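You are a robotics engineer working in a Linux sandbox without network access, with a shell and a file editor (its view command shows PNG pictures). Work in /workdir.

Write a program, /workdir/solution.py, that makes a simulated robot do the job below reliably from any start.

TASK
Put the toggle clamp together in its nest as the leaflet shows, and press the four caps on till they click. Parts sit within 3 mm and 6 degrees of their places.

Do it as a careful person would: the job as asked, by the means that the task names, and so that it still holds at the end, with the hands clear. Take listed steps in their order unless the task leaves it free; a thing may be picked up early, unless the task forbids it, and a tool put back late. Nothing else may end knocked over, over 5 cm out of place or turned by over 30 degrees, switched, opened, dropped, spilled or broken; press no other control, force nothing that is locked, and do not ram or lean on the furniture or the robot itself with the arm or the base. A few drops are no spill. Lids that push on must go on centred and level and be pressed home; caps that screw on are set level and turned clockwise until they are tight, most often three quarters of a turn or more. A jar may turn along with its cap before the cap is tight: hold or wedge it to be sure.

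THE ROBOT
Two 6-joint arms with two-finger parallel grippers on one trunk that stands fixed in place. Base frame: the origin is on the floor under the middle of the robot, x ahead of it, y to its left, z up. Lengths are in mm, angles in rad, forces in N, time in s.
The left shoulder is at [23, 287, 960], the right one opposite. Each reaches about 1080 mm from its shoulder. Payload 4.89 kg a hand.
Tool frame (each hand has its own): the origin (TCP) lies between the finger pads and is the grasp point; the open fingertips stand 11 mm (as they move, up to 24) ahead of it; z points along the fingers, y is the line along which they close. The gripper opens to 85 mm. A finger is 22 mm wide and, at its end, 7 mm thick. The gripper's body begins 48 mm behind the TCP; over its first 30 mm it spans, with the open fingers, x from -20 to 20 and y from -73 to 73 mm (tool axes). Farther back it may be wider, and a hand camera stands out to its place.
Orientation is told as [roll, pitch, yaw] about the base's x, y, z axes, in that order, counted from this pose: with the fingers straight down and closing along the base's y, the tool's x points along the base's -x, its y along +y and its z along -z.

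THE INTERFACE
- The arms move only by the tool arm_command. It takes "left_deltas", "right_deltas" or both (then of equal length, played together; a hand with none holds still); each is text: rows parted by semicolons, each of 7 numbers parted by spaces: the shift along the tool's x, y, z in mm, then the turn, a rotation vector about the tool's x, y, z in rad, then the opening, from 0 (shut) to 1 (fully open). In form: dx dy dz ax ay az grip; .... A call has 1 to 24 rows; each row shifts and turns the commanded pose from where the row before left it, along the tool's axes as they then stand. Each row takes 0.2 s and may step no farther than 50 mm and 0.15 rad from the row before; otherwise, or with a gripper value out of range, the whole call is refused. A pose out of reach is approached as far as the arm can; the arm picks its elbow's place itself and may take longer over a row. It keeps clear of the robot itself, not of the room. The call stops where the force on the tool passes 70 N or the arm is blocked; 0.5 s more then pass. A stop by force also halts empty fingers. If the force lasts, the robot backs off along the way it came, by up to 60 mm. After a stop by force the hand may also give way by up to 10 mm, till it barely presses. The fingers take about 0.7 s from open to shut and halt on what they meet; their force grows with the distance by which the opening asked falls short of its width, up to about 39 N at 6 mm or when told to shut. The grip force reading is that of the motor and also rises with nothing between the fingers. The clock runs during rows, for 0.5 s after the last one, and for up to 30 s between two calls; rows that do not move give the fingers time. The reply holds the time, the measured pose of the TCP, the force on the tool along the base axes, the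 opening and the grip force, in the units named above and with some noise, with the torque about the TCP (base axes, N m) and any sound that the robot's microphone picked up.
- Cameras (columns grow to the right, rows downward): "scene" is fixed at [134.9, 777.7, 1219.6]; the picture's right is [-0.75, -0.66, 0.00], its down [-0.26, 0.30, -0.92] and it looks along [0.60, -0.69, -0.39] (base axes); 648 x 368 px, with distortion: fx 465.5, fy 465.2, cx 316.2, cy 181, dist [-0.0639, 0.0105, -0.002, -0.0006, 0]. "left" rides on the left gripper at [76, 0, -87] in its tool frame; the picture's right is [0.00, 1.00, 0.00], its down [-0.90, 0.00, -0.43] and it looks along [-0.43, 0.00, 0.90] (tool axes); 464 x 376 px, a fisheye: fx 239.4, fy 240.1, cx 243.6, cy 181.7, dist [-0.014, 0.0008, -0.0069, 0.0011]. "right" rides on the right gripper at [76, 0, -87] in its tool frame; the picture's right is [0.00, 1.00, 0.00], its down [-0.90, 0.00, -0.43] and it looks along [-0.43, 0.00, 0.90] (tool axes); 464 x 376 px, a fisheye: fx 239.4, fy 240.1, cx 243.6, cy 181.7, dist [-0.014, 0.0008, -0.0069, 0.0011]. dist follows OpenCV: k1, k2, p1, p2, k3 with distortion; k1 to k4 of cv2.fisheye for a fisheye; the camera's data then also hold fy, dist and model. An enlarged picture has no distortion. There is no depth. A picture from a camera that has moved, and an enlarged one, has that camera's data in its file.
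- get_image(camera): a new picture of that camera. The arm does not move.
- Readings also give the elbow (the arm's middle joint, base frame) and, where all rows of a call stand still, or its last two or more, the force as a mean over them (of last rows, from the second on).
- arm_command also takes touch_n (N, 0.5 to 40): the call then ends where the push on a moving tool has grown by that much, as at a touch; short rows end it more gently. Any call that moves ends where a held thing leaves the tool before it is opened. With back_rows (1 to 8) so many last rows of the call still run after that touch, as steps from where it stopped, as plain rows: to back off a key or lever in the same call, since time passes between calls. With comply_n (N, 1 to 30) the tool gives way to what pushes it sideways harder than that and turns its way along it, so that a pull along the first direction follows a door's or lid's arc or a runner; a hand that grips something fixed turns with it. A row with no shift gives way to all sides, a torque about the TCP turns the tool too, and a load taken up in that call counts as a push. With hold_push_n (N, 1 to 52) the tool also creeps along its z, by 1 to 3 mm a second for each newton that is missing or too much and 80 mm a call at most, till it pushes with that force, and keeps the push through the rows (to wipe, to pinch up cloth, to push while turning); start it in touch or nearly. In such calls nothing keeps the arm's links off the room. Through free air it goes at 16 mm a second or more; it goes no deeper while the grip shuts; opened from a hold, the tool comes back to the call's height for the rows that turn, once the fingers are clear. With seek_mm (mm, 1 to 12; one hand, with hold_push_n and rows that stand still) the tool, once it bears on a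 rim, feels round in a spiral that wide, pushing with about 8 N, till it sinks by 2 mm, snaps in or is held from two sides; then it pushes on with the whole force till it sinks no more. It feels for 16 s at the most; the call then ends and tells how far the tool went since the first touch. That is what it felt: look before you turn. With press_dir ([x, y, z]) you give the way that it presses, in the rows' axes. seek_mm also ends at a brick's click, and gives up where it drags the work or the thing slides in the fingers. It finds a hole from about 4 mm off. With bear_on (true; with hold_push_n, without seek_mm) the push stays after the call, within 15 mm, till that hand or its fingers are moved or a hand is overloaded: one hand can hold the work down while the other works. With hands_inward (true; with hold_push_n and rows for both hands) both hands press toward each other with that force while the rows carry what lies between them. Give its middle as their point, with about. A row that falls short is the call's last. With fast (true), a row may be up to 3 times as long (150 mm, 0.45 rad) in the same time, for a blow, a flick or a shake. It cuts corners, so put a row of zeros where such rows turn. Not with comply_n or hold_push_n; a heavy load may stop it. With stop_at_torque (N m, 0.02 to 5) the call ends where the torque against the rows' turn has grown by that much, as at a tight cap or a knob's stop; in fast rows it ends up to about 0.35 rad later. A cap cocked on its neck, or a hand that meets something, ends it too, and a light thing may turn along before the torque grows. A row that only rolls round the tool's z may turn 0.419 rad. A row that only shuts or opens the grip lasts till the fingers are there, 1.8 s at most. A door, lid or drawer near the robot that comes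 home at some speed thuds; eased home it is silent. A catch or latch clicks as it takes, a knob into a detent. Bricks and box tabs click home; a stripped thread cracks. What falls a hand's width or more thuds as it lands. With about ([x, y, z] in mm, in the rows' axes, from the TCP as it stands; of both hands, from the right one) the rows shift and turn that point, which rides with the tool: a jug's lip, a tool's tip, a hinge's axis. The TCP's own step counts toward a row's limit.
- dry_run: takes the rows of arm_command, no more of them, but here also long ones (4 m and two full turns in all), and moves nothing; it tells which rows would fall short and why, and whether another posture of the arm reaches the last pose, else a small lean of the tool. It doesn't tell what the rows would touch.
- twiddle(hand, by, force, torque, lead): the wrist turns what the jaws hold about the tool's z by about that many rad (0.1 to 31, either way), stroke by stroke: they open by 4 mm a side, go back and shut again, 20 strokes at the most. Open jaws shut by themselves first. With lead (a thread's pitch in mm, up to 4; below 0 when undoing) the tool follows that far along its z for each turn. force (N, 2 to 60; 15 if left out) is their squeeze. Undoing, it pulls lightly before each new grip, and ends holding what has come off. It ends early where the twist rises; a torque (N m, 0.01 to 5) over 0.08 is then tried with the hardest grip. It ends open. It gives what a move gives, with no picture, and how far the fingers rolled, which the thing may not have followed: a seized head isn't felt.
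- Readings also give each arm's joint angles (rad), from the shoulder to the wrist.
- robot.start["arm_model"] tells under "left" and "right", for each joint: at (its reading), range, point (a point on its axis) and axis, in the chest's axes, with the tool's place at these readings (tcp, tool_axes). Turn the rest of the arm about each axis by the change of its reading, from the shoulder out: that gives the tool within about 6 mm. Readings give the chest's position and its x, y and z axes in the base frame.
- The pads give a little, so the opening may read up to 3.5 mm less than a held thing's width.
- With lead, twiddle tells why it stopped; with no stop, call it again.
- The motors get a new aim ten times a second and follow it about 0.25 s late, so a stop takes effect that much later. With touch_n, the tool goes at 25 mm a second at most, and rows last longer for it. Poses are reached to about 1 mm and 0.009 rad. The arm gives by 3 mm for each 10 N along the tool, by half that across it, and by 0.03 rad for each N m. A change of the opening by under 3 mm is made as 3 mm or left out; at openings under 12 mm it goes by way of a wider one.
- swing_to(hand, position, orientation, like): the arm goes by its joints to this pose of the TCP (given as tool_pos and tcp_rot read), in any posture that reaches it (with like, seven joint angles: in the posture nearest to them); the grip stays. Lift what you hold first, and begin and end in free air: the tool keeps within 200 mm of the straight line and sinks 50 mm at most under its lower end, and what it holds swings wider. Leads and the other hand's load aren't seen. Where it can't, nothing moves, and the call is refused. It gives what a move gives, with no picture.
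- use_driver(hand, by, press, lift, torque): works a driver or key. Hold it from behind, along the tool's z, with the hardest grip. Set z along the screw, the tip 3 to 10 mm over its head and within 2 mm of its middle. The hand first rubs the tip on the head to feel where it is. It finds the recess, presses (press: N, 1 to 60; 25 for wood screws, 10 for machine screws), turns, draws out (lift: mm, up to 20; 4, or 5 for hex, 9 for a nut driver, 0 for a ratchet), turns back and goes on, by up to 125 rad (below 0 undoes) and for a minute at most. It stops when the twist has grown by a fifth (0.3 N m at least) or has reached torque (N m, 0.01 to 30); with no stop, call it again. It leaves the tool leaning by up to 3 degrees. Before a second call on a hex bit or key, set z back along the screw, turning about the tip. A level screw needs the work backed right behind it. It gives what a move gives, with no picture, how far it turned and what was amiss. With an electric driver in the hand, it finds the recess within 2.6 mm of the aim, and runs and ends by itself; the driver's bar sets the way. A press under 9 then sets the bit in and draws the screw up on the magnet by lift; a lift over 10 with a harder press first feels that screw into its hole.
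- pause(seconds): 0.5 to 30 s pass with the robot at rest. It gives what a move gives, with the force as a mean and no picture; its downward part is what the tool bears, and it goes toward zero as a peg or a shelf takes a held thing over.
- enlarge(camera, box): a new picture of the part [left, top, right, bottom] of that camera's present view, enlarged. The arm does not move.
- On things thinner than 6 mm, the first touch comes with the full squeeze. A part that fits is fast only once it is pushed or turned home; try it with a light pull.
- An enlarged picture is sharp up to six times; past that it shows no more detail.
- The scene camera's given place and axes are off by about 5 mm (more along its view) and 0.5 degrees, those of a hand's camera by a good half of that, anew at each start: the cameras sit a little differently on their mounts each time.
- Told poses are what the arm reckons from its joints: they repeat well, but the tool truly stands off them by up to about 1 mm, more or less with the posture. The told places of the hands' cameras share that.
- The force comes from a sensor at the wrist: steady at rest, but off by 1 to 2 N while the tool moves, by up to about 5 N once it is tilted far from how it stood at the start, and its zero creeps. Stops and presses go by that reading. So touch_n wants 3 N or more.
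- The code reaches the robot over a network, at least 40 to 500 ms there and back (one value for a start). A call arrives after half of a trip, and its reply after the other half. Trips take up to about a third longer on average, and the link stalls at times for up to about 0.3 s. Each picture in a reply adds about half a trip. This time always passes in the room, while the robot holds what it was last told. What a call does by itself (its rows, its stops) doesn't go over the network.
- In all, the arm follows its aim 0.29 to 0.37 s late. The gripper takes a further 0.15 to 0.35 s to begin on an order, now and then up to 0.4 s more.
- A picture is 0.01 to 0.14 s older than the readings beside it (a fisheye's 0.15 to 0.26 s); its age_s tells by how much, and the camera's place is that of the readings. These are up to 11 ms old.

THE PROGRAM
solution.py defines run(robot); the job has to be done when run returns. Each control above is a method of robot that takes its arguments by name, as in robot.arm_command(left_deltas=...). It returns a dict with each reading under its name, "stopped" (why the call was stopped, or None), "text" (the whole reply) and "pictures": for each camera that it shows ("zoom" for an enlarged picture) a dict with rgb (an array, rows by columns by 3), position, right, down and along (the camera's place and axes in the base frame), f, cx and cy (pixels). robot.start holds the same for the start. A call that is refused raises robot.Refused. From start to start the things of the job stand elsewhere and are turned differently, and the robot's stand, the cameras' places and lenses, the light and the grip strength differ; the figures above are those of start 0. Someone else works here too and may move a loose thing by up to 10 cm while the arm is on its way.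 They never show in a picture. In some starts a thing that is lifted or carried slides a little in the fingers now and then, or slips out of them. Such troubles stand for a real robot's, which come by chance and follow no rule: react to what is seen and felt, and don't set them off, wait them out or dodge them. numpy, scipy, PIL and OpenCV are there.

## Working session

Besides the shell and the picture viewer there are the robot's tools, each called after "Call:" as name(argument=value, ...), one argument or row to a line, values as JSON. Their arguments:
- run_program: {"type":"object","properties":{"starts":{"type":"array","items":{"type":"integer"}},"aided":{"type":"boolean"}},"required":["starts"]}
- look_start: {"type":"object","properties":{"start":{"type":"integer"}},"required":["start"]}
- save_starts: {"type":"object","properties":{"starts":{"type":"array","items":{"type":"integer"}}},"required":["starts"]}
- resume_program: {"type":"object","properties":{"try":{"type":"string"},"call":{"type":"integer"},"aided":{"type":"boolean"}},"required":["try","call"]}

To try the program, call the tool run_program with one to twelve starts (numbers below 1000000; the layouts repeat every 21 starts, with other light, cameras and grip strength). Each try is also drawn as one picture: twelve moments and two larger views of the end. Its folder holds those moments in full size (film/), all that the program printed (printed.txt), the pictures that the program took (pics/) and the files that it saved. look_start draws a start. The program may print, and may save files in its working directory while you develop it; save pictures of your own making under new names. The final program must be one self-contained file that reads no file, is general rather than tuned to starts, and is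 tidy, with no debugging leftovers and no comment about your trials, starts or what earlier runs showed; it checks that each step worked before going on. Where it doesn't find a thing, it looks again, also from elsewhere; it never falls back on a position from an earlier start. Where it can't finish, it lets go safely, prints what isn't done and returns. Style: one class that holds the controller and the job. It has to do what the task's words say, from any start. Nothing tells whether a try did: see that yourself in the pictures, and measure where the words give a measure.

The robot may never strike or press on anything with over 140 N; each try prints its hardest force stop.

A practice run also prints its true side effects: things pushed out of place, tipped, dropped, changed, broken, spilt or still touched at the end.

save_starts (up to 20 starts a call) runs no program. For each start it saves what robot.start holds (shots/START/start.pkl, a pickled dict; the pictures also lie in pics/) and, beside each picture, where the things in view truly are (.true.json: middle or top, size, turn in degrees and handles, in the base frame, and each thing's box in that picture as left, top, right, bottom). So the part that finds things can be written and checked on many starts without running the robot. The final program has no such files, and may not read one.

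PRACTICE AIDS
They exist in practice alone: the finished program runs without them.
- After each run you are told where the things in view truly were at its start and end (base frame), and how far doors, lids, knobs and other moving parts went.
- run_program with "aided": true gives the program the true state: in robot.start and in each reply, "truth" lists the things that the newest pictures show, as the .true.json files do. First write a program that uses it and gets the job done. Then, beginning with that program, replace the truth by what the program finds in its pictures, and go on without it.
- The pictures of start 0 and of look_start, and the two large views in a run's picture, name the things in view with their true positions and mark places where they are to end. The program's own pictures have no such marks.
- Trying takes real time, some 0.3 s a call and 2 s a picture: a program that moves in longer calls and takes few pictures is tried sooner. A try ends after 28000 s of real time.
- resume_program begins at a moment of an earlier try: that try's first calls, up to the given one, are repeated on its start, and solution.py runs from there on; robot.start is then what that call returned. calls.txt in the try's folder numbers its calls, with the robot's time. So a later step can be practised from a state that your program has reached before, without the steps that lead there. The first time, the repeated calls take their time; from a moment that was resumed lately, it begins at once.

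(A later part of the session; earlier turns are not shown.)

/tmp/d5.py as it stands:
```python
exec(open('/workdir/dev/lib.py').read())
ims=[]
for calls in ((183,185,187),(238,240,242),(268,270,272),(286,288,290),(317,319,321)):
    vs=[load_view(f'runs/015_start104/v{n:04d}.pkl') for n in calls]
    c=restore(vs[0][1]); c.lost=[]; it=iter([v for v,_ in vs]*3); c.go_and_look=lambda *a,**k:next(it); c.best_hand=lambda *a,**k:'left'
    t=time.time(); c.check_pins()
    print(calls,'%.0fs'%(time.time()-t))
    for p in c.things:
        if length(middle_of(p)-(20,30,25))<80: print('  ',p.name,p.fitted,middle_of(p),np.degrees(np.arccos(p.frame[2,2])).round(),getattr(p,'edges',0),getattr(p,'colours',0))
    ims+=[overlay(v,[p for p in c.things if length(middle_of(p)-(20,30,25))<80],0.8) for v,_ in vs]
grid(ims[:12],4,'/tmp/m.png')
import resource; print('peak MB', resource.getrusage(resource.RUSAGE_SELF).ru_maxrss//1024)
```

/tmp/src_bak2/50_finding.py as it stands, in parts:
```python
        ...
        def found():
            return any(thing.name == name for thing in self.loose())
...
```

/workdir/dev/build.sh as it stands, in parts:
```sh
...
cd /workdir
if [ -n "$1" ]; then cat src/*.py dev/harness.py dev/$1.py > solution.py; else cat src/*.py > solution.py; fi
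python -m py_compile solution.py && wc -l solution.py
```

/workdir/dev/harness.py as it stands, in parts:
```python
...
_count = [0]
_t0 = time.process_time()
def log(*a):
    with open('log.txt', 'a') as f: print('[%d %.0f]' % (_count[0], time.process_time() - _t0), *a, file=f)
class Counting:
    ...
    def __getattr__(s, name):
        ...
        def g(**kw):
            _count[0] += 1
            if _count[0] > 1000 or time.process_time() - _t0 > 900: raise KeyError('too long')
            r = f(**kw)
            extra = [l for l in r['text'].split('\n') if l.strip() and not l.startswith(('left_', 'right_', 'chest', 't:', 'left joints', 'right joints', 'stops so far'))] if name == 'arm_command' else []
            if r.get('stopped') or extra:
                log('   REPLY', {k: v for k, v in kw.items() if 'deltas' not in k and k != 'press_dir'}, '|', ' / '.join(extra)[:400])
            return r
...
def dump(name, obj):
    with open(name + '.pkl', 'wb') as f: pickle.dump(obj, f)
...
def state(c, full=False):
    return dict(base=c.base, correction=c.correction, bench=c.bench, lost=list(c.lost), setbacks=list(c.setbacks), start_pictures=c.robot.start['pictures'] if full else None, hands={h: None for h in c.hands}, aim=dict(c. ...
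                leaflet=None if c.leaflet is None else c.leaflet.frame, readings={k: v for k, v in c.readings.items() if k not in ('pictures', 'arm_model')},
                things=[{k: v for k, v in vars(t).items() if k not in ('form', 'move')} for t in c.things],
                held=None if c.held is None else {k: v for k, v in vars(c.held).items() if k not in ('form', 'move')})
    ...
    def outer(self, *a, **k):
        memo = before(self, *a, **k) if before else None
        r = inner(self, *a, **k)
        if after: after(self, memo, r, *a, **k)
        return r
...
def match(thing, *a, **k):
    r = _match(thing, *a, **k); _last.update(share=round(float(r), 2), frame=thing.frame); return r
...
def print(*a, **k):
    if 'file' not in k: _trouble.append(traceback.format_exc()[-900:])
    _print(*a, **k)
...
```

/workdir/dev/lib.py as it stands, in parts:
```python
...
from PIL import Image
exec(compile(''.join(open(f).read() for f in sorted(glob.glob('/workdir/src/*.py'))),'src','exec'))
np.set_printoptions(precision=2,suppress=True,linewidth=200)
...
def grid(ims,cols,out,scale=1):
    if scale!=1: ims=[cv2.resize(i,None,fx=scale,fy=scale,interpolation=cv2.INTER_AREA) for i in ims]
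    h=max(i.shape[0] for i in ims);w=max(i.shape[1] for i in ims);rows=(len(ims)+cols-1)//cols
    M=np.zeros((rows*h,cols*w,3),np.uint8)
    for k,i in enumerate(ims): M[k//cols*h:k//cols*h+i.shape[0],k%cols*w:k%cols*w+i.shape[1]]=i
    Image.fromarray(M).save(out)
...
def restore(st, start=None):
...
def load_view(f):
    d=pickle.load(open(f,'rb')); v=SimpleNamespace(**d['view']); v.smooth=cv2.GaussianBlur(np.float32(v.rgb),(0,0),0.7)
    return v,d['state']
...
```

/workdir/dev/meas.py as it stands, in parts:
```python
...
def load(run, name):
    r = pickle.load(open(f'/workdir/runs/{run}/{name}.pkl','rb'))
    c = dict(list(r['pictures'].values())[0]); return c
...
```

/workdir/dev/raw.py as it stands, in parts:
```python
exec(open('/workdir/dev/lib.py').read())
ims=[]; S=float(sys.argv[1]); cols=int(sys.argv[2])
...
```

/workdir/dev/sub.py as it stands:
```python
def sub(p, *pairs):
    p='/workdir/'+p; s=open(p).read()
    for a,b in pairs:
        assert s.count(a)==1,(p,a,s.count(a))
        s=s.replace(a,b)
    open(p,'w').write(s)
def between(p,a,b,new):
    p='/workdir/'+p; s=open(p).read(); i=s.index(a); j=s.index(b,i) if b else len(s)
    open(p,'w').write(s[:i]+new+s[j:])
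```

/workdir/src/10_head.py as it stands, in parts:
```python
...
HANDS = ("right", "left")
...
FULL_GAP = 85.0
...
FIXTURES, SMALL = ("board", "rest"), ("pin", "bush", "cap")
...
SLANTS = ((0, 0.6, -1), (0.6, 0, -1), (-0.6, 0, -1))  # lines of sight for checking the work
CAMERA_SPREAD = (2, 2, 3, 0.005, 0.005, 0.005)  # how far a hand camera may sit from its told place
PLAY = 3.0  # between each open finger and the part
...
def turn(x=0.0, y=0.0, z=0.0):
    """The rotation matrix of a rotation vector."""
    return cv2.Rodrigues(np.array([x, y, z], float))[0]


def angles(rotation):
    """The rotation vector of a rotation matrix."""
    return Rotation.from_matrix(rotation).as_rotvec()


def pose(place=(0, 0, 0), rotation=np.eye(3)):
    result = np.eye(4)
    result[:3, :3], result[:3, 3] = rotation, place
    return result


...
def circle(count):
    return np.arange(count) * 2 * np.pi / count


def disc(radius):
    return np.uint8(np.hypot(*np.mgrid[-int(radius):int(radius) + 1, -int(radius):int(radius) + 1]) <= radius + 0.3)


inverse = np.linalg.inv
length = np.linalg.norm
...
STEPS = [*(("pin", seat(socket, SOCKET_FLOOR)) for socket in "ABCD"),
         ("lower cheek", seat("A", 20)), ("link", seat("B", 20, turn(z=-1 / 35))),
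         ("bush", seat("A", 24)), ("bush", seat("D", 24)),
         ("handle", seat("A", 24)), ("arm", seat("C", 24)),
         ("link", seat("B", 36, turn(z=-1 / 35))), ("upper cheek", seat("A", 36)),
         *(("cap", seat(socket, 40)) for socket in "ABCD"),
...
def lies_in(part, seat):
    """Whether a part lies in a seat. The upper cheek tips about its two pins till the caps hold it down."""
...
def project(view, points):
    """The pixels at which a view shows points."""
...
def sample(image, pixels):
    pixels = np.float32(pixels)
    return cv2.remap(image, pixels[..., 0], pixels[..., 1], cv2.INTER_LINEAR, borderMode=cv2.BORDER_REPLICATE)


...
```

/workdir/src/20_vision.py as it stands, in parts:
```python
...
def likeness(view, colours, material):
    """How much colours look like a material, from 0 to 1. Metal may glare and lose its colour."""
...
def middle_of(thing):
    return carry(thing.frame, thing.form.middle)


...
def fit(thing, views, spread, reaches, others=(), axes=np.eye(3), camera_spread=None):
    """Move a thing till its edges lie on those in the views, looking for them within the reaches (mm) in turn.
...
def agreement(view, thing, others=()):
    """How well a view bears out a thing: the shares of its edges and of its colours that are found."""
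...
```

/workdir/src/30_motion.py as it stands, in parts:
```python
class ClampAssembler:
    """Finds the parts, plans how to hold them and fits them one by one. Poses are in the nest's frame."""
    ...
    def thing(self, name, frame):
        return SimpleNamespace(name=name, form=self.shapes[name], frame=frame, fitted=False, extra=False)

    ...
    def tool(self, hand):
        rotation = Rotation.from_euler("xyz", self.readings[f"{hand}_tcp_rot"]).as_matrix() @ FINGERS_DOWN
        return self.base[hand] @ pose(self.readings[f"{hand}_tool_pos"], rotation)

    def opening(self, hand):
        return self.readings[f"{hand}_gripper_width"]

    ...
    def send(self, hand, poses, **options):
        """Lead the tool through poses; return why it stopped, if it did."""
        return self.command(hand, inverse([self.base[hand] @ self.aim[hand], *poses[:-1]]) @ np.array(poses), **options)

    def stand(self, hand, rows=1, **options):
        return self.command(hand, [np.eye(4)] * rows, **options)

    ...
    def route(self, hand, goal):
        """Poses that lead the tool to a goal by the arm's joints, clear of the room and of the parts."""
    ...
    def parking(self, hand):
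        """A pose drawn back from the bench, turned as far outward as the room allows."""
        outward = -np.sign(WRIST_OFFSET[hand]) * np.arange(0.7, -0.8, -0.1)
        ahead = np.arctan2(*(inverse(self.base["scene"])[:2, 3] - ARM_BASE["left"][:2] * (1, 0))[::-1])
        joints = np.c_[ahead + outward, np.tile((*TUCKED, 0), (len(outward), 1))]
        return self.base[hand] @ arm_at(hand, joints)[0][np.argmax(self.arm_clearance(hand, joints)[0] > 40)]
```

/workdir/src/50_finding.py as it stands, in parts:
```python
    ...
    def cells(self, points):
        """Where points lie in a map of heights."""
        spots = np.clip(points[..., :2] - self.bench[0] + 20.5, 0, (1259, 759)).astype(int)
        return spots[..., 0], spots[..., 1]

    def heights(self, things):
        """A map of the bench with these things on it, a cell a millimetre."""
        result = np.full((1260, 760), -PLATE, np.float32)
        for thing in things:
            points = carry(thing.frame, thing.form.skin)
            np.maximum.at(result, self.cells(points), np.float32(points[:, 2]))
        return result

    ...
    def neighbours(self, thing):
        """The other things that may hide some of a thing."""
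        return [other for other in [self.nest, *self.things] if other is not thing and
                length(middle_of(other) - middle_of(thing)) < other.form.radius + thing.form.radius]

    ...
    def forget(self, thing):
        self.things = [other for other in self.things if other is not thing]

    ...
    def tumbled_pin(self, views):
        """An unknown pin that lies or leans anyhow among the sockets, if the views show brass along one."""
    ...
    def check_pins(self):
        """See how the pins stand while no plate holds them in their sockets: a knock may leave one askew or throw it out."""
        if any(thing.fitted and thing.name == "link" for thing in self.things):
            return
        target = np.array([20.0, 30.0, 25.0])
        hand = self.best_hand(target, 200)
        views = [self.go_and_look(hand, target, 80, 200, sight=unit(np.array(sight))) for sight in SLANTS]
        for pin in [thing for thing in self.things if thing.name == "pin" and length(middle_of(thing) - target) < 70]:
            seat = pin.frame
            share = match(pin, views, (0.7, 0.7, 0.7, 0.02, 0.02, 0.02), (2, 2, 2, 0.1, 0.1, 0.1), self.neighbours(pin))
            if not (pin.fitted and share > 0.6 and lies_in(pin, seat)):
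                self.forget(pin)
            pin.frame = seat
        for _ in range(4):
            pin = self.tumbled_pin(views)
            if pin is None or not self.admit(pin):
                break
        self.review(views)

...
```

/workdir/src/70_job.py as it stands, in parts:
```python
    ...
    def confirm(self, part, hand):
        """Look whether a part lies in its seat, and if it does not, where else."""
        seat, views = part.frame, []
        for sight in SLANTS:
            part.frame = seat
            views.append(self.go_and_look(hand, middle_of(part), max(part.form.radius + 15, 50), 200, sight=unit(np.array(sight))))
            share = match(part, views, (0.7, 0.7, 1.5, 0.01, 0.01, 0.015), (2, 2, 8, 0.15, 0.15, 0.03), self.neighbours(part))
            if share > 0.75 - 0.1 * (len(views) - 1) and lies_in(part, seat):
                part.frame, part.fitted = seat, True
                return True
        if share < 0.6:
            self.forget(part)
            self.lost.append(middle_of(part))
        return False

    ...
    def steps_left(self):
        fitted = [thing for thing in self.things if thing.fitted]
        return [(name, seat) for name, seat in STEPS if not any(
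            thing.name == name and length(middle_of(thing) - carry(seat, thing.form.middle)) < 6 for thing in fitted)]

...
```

View /tmp/m.png

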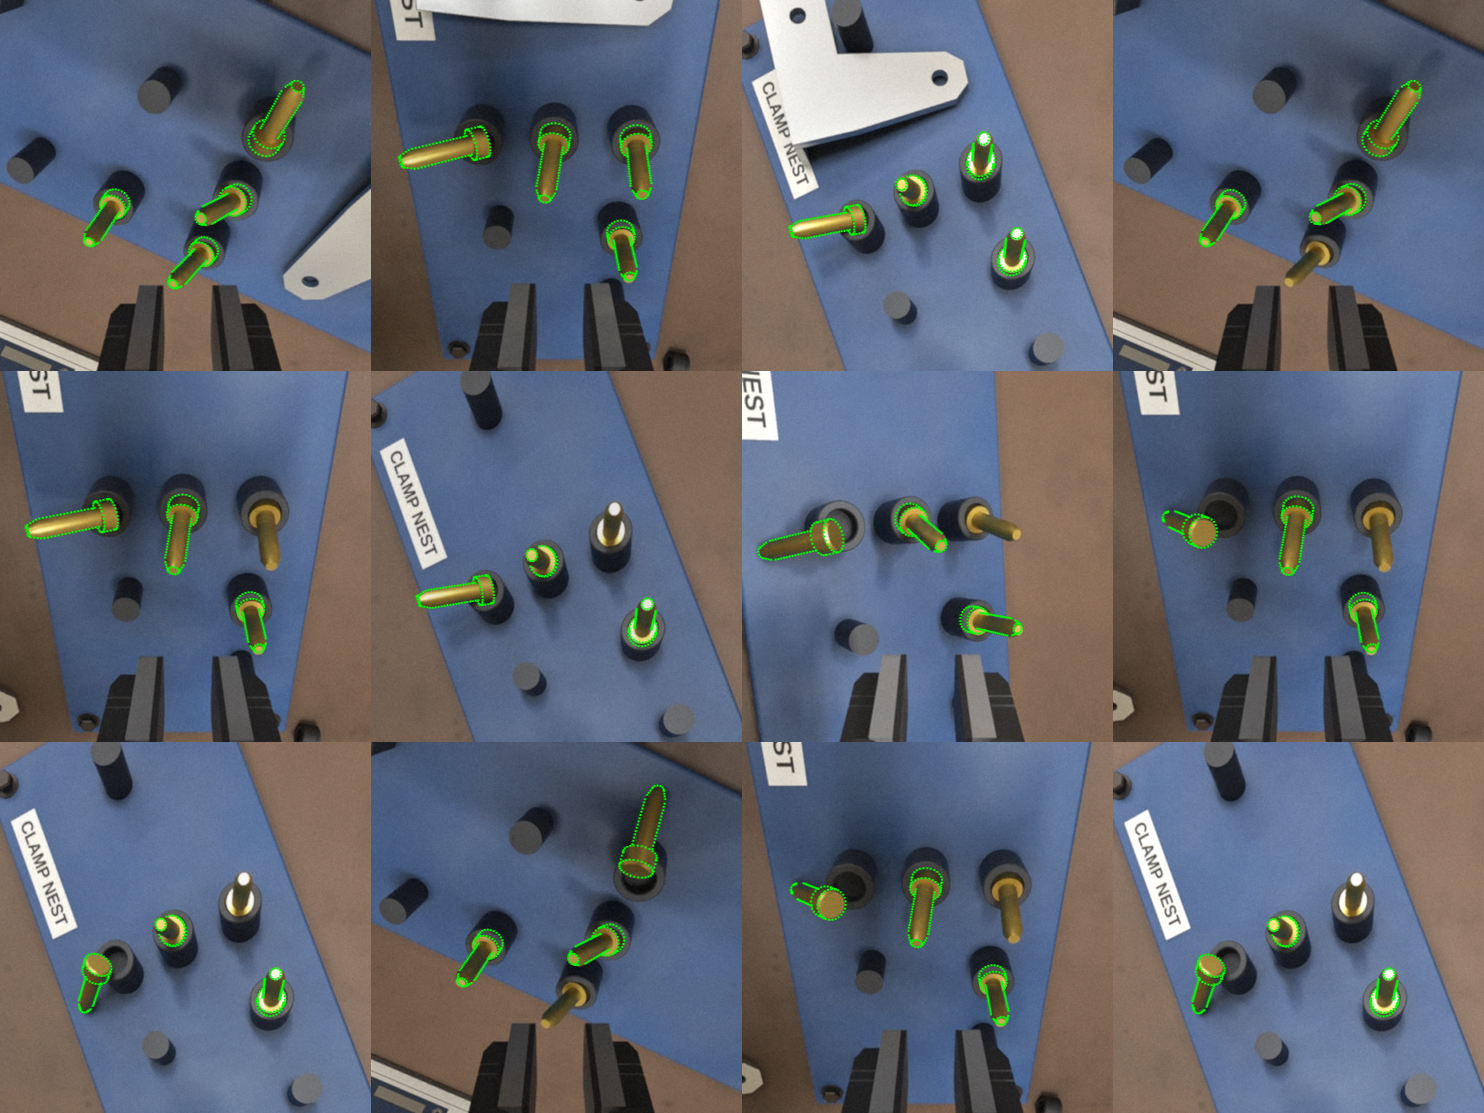

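```bash
cd /workdir; export OMP_NUM_THREADS=1 OPENBLAS_NUM_THREADS=1; cat > /tmp/d6.py <<'EOF'
src=open('/workdir/dev/lib.py').read().replace("''.join(open(f).read() for f in sorted(glob.glob('/workdir/src/*.py')))","''.join(open(f).read() for f in sorted(glob.glob('/workdir/src/*.py'))).replace('        pin = max(found, key=lambda pin: pin.edges + 0.6','        print(len(spots),np.sort(merits.ravel())[-1],[(middle_of(p).round().tolist(),round(float(p.edges),2),round(float(p.colours),2)) for p in found[:8]])\\n        pin = max(found, key=lambda pin: pin.edges + 0.6')")
exec(src)
ims=[]
for calls in ((238,240,242),(268,270,272)):
    vs=[load_view(f'runs/015_start104/v{n:04d}.pkl') for n in calls]
    c=restore(vs[0][1]); c.lost=[]; it=iter([v for v,_ in vs]*3); c.go_and_look=lambda *a,**k:next(it); c.best_hand=lambda *a,**k:'left'
    c.review=lambda v:None
    t=time.time(); c.check_pins()
    ims+=[np.uint8(np.dstack([likeness(v,v.smooth,'brass')*255]*3)) for v,_ in vs]
grid(ims,3,'/tmp/m.png',0.6)
EOF
python /tmp/d6.py
```

```text
888 1.0 [([0.0, -12.0, 27.0], 0.65, 0.59), ([-0.0, -12.0, 26.0], 0.44, 0.55), ([0.0, -11.0, 27.0], 0.68, 0.62), ([0.0, -11.0, 27.0], 0.54, 0.55), ([0.0, -13.0, 27.0], 0.67, 0.67), ([1.0, -11.0, 26.0], 0.45, 0.55), ([0.0, -12.0, 27.0], 0.67, 0.62), ([0.0, -11.0, 28.0], 0.5, 0.57)]
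555 0.90685385 [([5.0, 31.0, 32.0], 0.96, 0.57), ([5.0, 31.0, 35.0], 0.47, 0.44), ([5.0, 31.0, 32.0], 0.96, 0.57), ([6.0, 31.0, 35.0], 0.47, 0.43), ([5.0, 31.0, 32.0], 0.98, 0.57), ([3.0, 31.0, 29.0], 0.47, 0.52), ([3.0, 32.0, 32.0], 0.78, 0.49), ([2.0, 32.0, 32.0], 0.45, 0.44)]
308 0.74044484 [([1.0, -17.0, 37.0], 0.44, 0.42), ([-2.0, -16.0, 35.0], 0.44, 0.38), ([-0.0, 74.0, 8.0], 0.37, 0.58), ([-2.0, 73.0, 10.0], 0.43, 0.38), ([2.0, 67.0, 18.0], 0.48, 0.58), ([1.0, 67.0, 19.0], 0.38, 0.46), ([3.0, 67.0, 16.0], 0.41, 0.46), ([2.0, 67.0, 18.0], 0.42, 0.33)]
686 0.928278 [([5.0, 31.0, 33.0], 0.99, 0.55), ([4.0, 31.0, 33.0], 0.48, 0.41), ([5.0, 31.0, 33.0], 0.99, 0.55), ([2.0, 31.0, 29.0], 0.47, 0.46), ([3.0, 31.0, 30.0], 0.62, 0.51), ([3.0, 31.0, 31.0], 0.44, 0.47), ([3.0, 32.0, 33.0], 0.74, 0.43), ([2.0, 32.0, 33.0], 0.44, 0.41)]
451 0.6854357 [([5.0, -10.0, 24.0], 0.42, 0.53), ([5.0, -10.0, 24.0], 0.4, 0.5), ([5.0, -9.0, 30.0], 0.35, 0.44), ([3.0, -9.0, 29.0], 0.4, 0.46), ([3.0, -7.0, 23.0], 0.48, 0.6), ([3.0, -6.0, 22.0], 0.47, 0.43), ([2.0, 66.0, 20.0], 0.56, 0.51), ([2.0, 66.0, 20.0], 0.43, 0.43)]
291 0.6708208 [([1.0, 68.0, 16.0], 0.62, 0.61), ([1.0, 69.0, 14.0], 0.52, 0.47), ([4.0, 65.0, 18.0], 0.5, 0.44), ([2.0, 67.0, 17.0], 0.41, 0.4), ([2.0, 69.0, 11.0], 0.53, 0.75), ([0.0, 73.0, 11.0], 0.62, 0.55), ([2.0, 70.0, 10.0], 0.56, 0.73), ([2.0, 72.0, 10.0], 0.58, 0.44)]
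```

View /tmp/m.png

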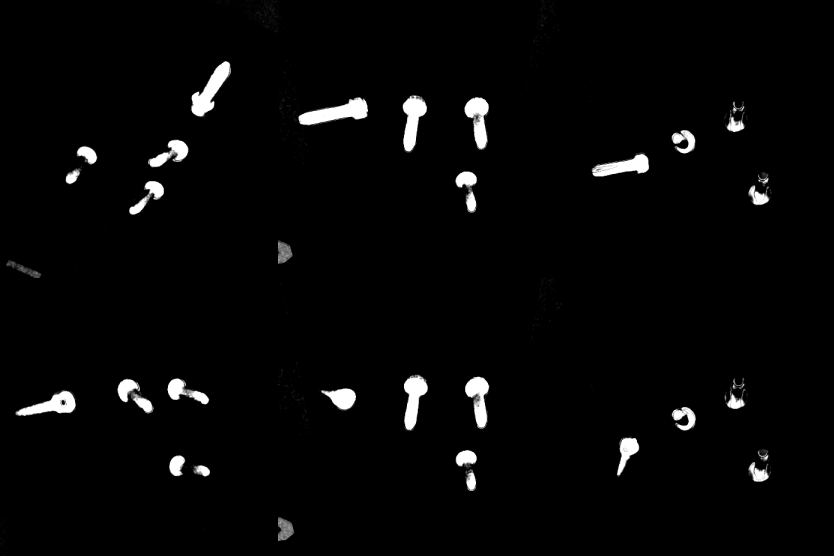

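```bash
cd /workdir; export OMP_NUM_THREADS=1 OPENBLAS_NUM_THREADS=1; cat > /tmp/e6.py <<'EOF'
exec(open('dev/sub.py').read())
between('src/50_finding.py','    def tumbled_pin(','    def check_pins(','''    def tumbled_pin(self, views):
        """An unknown pin that lies or leans anyhow among the sockets, if the views show brass along one."""
        masks = [np.float32(likeness(view, view.smooth, "brass")) for view in views]
        filled = np.maximum(cv2.dilate(self.heights(self.things), disc(3)), self.heights([self.nest])) + 2

        def brass(points):
            shades = [sample(mask, project(view, points)) for view, mask in zip(views, masks)]
            return np.mean(shades, 0) * (points[..., 2] > filled[self.cells(points)])
        spots = np.mgrid[4:41:2.5, -38:99:2.5, -40:91:2.5].reshape(3, 15, -1).T[..., ::-1]
        spots = spots[brass(spots) > 0.5]
        if not len(spots):
            return None
        spots = spots[::len(spots) // 2000 + 1]
        leans = np.array([turn(z=yaw) @ turn(x=lean) for lean in np.arange(0.1, 1.6, 0.2) for yaw in circle(int(4 + 26 * np.sin(lean)))])
        merits = np.array([brass(spots[:, None] + np.outer(np.linspace(-16, 16, 9), lean[:, 2])).mean(1) for lean in leans])
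        best, found = np.transpose(np.unravel_index(np.argsort(-merits.ravel())[:90:6], merits.shape)), []
        for (lean, spot), flip in product(best, circle(2)):
            pin = self.thing("pin", pose(spots[spot], leans[lean] @ turn(x=flip)) @ pose((0, 0, -18)))
            others = self.neighbours(pin)
            fit(pin, views, (3, 3, 3, 0.2, 0.2, 0.2), (4, 3, 2, 1.4, 1, 0.7), others)
            pin.edges, pin.colours = np.mean([agreement(view, pin, others) for view in views], 0)
            found.append(pin)
        pin = max(found, key=lambda pin: pin.edges + 0.6 * pin.colours)
        return pin if pin.edges > 0.7 and pin.colours > 0.3 else None

''')
EOF
python /tmp/e6.py; sed -i 's/(317,319,321))/(317,319,321),(300,302,304),(357,359,361),(373,375,377))/' /tmp/d5.py; python /tmp/d5.py
```

```text
(183, 185, 187) 11s
   pin True [50. 66. 31.] 0.0 0.9947735071182251 0.688500702381134
   pin False [ 4.44 31.16 32.97] 22.0 0.9485814174016317 0.5527652700742086
   pin False [  0.76 -13.1   27.9 ] 60.0 0.9014743765195211 0.5679968198140463
   pin False [ 4.03 67.58 32.58] 16.0 0.9859157005945841 0.4766984184583028
(238, 240, 242) 8s
   pin True [50. 66. 31.] 0.0 0.99561405 0.4387
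   pin False [ 4.61 31.27 32.41] 23.0 0.9683913588523865 0.5698767701784769
   pin False [  0.35 -13.36  27.67] 61.0 0.8752479553222656 0.5781809687614441
   pin False [ 3.92 67.6  32.02] 16.0 0.995878537495931 0.4713410437107086
(268, 270, 272) 6s
   pin True [50. 66. 31.] 0.0 0.9947017 0.4510697
   pin False [ 4.59 31.37 32.83] 23.0 0.9906684557596842 0.5486021737257639
(286, 288, 290) 8s
   pin True [50. 66. 31.] 0.0 0.9832588 0.44747534
   pin False [ 4.42 31.13 32.92] 22.0 0.9715701937675476 0.5620954434076945
   pin False [  6.16 -18.07  15.03] 140.0 0.8669578830401102 0.4061085879802704
   pin False [ 4.08 67.49 32.65] 16.0 0.9918095866839091 0.478195458650589
(317, 319, 321) 6s
   pin True [50. 66. 31.] 0.0 0.9623707 0.5046285
   pin False [ 4.56 31.11 33.18] 22.0 0.9843030373255411 0.5432660182317098
   pin False [  6.31 -18.08  15.32] 140.0 0.9022520780563354 0.39433656136194867
   pin False [ 4.2  67.45 32.84] 16.0 0.9852566123008728 0.4458284378051758
(300, 302, 304) 8s
   pin True [50. 66. 31.] 0.0 0.9956014 0.44929767
   pin False [ 4.35 31.08 32.99] 22.0 0.9735760688781738 0.5359097123146057
   pin False [  6.23 -18.05  15.58] 140.0 0.8661748766899109 0.39565107226371765
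   pin False [ 4.04 67.38 32.76] 16.0 0.9742051362991333 0.467927207549413
(357, 359, 361) 7s
   pin True [50. 66. 31.] 0.0 0.99584275 0.42515495
   pin False [  6.4  -18.23  15.46] 140.0 0.9348085125287374 0.3846041162808736
   pin False [ 4.59 31.06 33.14] 22.0 0.9940916299819946 0.5400648514429728
   pin False [ 4.17 67.36 32.94] 16.0 0.9797213673591614 0.48449145754178363
(373, 375, 377) 7s
   pin True [50. 66. 31.] 0.0 1.0 0.4925646
   pin False [ 4.41 31.11 32.67] 22.0 0.9754066864649454 0.549081822236379
   pin False [ 4.17 67.37 32.48] 16.0 0.9713482062021891 0.46974461277325946
   pin False [  6.07 -18.19  14.98] 140.0 0.8941230575243632 0.37939168016115826
peak MB 227
```

```bash
cd /workdir; export OMP_NUM_THREADS=1 OPENBLAS_NUM_THREADS=1; python - <<'EOF'
exec(open('dev/sub.py').read())
sub('src/50_finding.py',
('''        for pin in [thing for thing in self.things if thing.name == "pin" and length(middle_of(thing) - target) < 70]:
            seat = pin.frame
            share = match(pin, views, (0.7, 0.7, 0.7, 0.02, 0.02, 0.02), (2, 2, 2, 0.1, 0.1, 0.1), self.neighbours(pin))
            if not (pin.fitted and share > 0.6 and lies_in(pin, seat)):
                self.forget(pin)
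            pin.frame = seat
''','''        for part in [thing for thing in self.things if thing.name in SMALL and length(middle_of(thing) - target) < 70]:
            seat = part.frame
            if not (part.fitted and match(part, views, *SEAT_SPREADS, self.neighbours(part)) > 0.6 and lies_in(part, seat)):
                self.forget(part)
            part.frame = seat
'''))
sub('src/70_job.py',('match(part, views, (0.7, 0.7, 1.5, 0.01, 0.01, 0.015), (2, 2, 8, 0.15, 0.15, 0.03), self','match(part, views, *SEAT_SPREADS, self'))
sub('src/10_head.py',('''CAMERA_SPREAD =''','''SEAT_SPREADS = ((0.7, 0.7, 1.5, 0.01, 0.01, 0.015), (2, 2, 8, 0.15, 0.15, 0.03))  # of a part that is, and is not, seated
CAMERA_SPREAD ='''))
sub('dev/harness.py',("time.process_time() - _t0 > 900","time.time() - _w0 > 3900"),("_t0 = time.process_time()\n","_t0 = time.process_time(); _w0 = time.time()\n"),
("print('[%d %.0f]' % (_count[0], time.process_time() - _t0)","print('[%d %.0f]' % (_count[0], time.time() - _w0)"))
EOF
python /tmp/d5.py | sed -n 11,16p; python - <<'EOF'
import json
print(json.load(open('/workdir/shots/18/pics/000_left.true.json'))['things'][0])
EOF
cat > dev/drop.py <<'EOF'
_plan = {}
_travel = ClampAssembler.travel
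def _dropping_travel(self, hand, goal):
    k = len(STEPS) - len(self.steps_left())
    if self.held is None or not self.held.move.final or k not in _plan:
        return _travel(self, hand, goal)
    back = _plan.pop(k)
    other = HANDS[hand == "right"]
    if length((self.tool(other) - self.parking(other))[:3, 3]) > 20: self.send(other, self.route(other, self.parking(other))[:24])
    poses = self.route(hand, goal) + [goal]
    n = max([i for i, p in enumerate(poses) if length((p - goal)[:3, 3]) >= back] + [0])
    while n > 20: self.send(hand, poses[:18]); poses, n = poses[18:], n - 18
    poses = poses + [goal] * 3
    steps = inverse([self.base[hand] @ self.aim[hand], *poses[:-1]]) @ np.array(poses)
    rows = [(*s[:3, 3], *angles(s[:3, :3]), 0 if i < n else (self.held.width + 5) / FULL_GAP) for i, s in enumerate(steps[:24])]
    self.readings = self.robot.arm_command(**{f"{hand}_deltas": ";".join(" ".join(f"{v:.5f}" for v in row) for row in rows)})
    self.aim[hand] = inverse(self.base[hand]) @ self.tool(hand)
    self.stand(hand); self.stand(hand)
    log('INJECTED DROP', self.held.name, round(back), self.opening(hand))
ClampAssembler.travel = _dropping_travel
def run(robot):
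    t = robot.start.get('truth'); text = str(t)
    rng = np.random.default_rng(int(robot.start['pictures']['scene']['rgb'].sum()))
    if not ('[816.0, 492.0' in text or '[909.0, 376.0' in text):
        for steps in ((2, 3, 4, 4, 4, 5, 5, -1, -1), (6, 7, 8, 8, 9, 9, 10), (11, 11, 12, 13, 14, 15, 16)):
            _plan[int(rng.choice(steps))] = rng.uniform(20, 130)
    log('PLAN', _plan, text[:200])
    c = ClampAssembler(Counting(robot))
    try:
        c.run()
    except Exception:
        log('CRASH', traceback.format_exc()); print(traceback.format_exc()[-200:])
    log('END')
    dump('final', state(c, True))
EOF
dev/build.sh drop
```

```text
(268, 270, 272) 6s
   pin True [50. 66. 31.] 0.0 0.9947017 0.4510697
   pin False [ 4.58 31.37 32.84] 23.0 0.9850214521090189 0.5476397573947906
   pin False [  6.22 -17.9   14.97] 140.0 0.8870914379755656 0.38187702496846515
   pin False [ 4.22 67.73 32.67] 16.0 0.9720962444941202 0.4834400912125905
(286, 288, 290) 6s
{'name': 'pivot pin', 'centre': [614.0, -405.0, 758.0], 'size': [13.0, 13.0, 37.0], 'yaw': -151.0, 'tilt': 0, 'foot_top_z': [740.0, 777.0], 'box': [23, 163, 34, 172]}
1899 solution.py
```

```bash
cd /workdir && ls && ls dev src && wc -l src/*.py solution.py && cat dev/build.sh && cat dev/drop.py && free -g && nproc
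```

```text
__pycache__
dev
pics
runs
shots
solution.py
src
start0
dev:
base.py
build.sh
calL.npy
calR.npy
collect.py
drop.py
evalplan.py
evalsurvey.py
ex1.py
ex2.py
full.py
harness.py
lg
lib.py
lst.py
meas.py
mont.py
plan_map.py
raw.py
res.py
show.py
sub.py

src:
10_head.py
20_vision.py
30_motion.py
40_looking.py
50_finding.py
60_planning.py
70_job.py
90_run.py
   445 src/10_head.py
   304 src/20_vision.py
   136 src/30_motion.py
   191 src/40_looking.py
   272 src/50_finding.py
   121 src/60_planning.py
   305 src/70_job.py
     4 src/90_run.py
  1899 solution.py
  3677 total
#!/bin/bash
# usage: dev/build.sh [harness]  -> solution.py (final form without an argument)
cd /workdir
if [ -n "$1" ]; then cat src/*.py dev/harness.py dev/$1.py > solution.py; else cat src/*.py > solution.py; fi
python -m py_compile solution.py && wc -l solution.py
_plan = {}
_travel = ClampAssembler.travel
def _dropping_travel(self, hand, goal):
    k = len(STEPS) - len(self.steps_left())
    if self.held is None or not self.held.move.final or k not in _plan:
        return _travel(self, hand, goal)
    back = _plan.pop(k)
    other = HANDS[hand == "right"]
    if length((self.tool(other) - self.parking(other))[:3, 3]) > 20: self.send(other, self.route(other, self.parking(other))[:24])
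    poses = self.route(hand, goal) + [goal]
    n = max([i for i, p in enumerate(poses) if length((p - goal)[:3, 3]) >= back] + [0])
    while n > 20: self.send(hand, poses[:18]); poses, n = poses[18:], n - 18
    poses = poses + [goal] * 3
    steps = inverse([self.base[hand] @ self.aim[hand], *poses[:-1]]) @ np.array(poses)
    rows = [(*s[:3, 3], *angles(s[:3, :3]), 0 if i < n else (self.held.width + 5) / FULL_GAP) for i, s in enumerate(steps[:24])]
    self.readings = self.robot.arm_command(**{f"{hand}_deltas": ";".join(" ".join(f"{v:.5f}" for v in row) for row in rows)})
    self.aim[hand] = inverse(self.base[hand]) @ self.tool(hand)
    self.stand(hand); self.stand(hand)
    log('INJECTED DROP', self.held.name, round(back), self.opening(hand))
ClampAssembler.travel = _dropping_travel
def run(robot):
    t = robot.start.get('truth'); text = str(t)
    rng = np.random.default_rng(int(robot.start['pictures']['scene']['rgb'].sum()))
    if not ('[816.0, 492.0' in text or '[909.0, 376.0' in text):
        for steps in ((2, 3, 4, 4, 4, 5, 5, -1, -1), (6, 7, 8, 8, 9, 9, 10), (11, 11, 12, 13, 14, 15, 16)):
            _plan[int(rng.choice(steps))] = rng.uniform(20, 130)
    log('PLAN', _plan, text[:200])
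    c = ClampAssembler(Counting(robot))
    try:
        c.run()
    except Exception:
        log('CRASH', traceback.format_exc()); print(traceback.format_exc()[-200:])
    log('END')
    dump('final', state(c, True))
               total        used        free      shared  buff/cache   available
Mem:               3           0           3           0           0           3
Swap:              0           0           0
2
```

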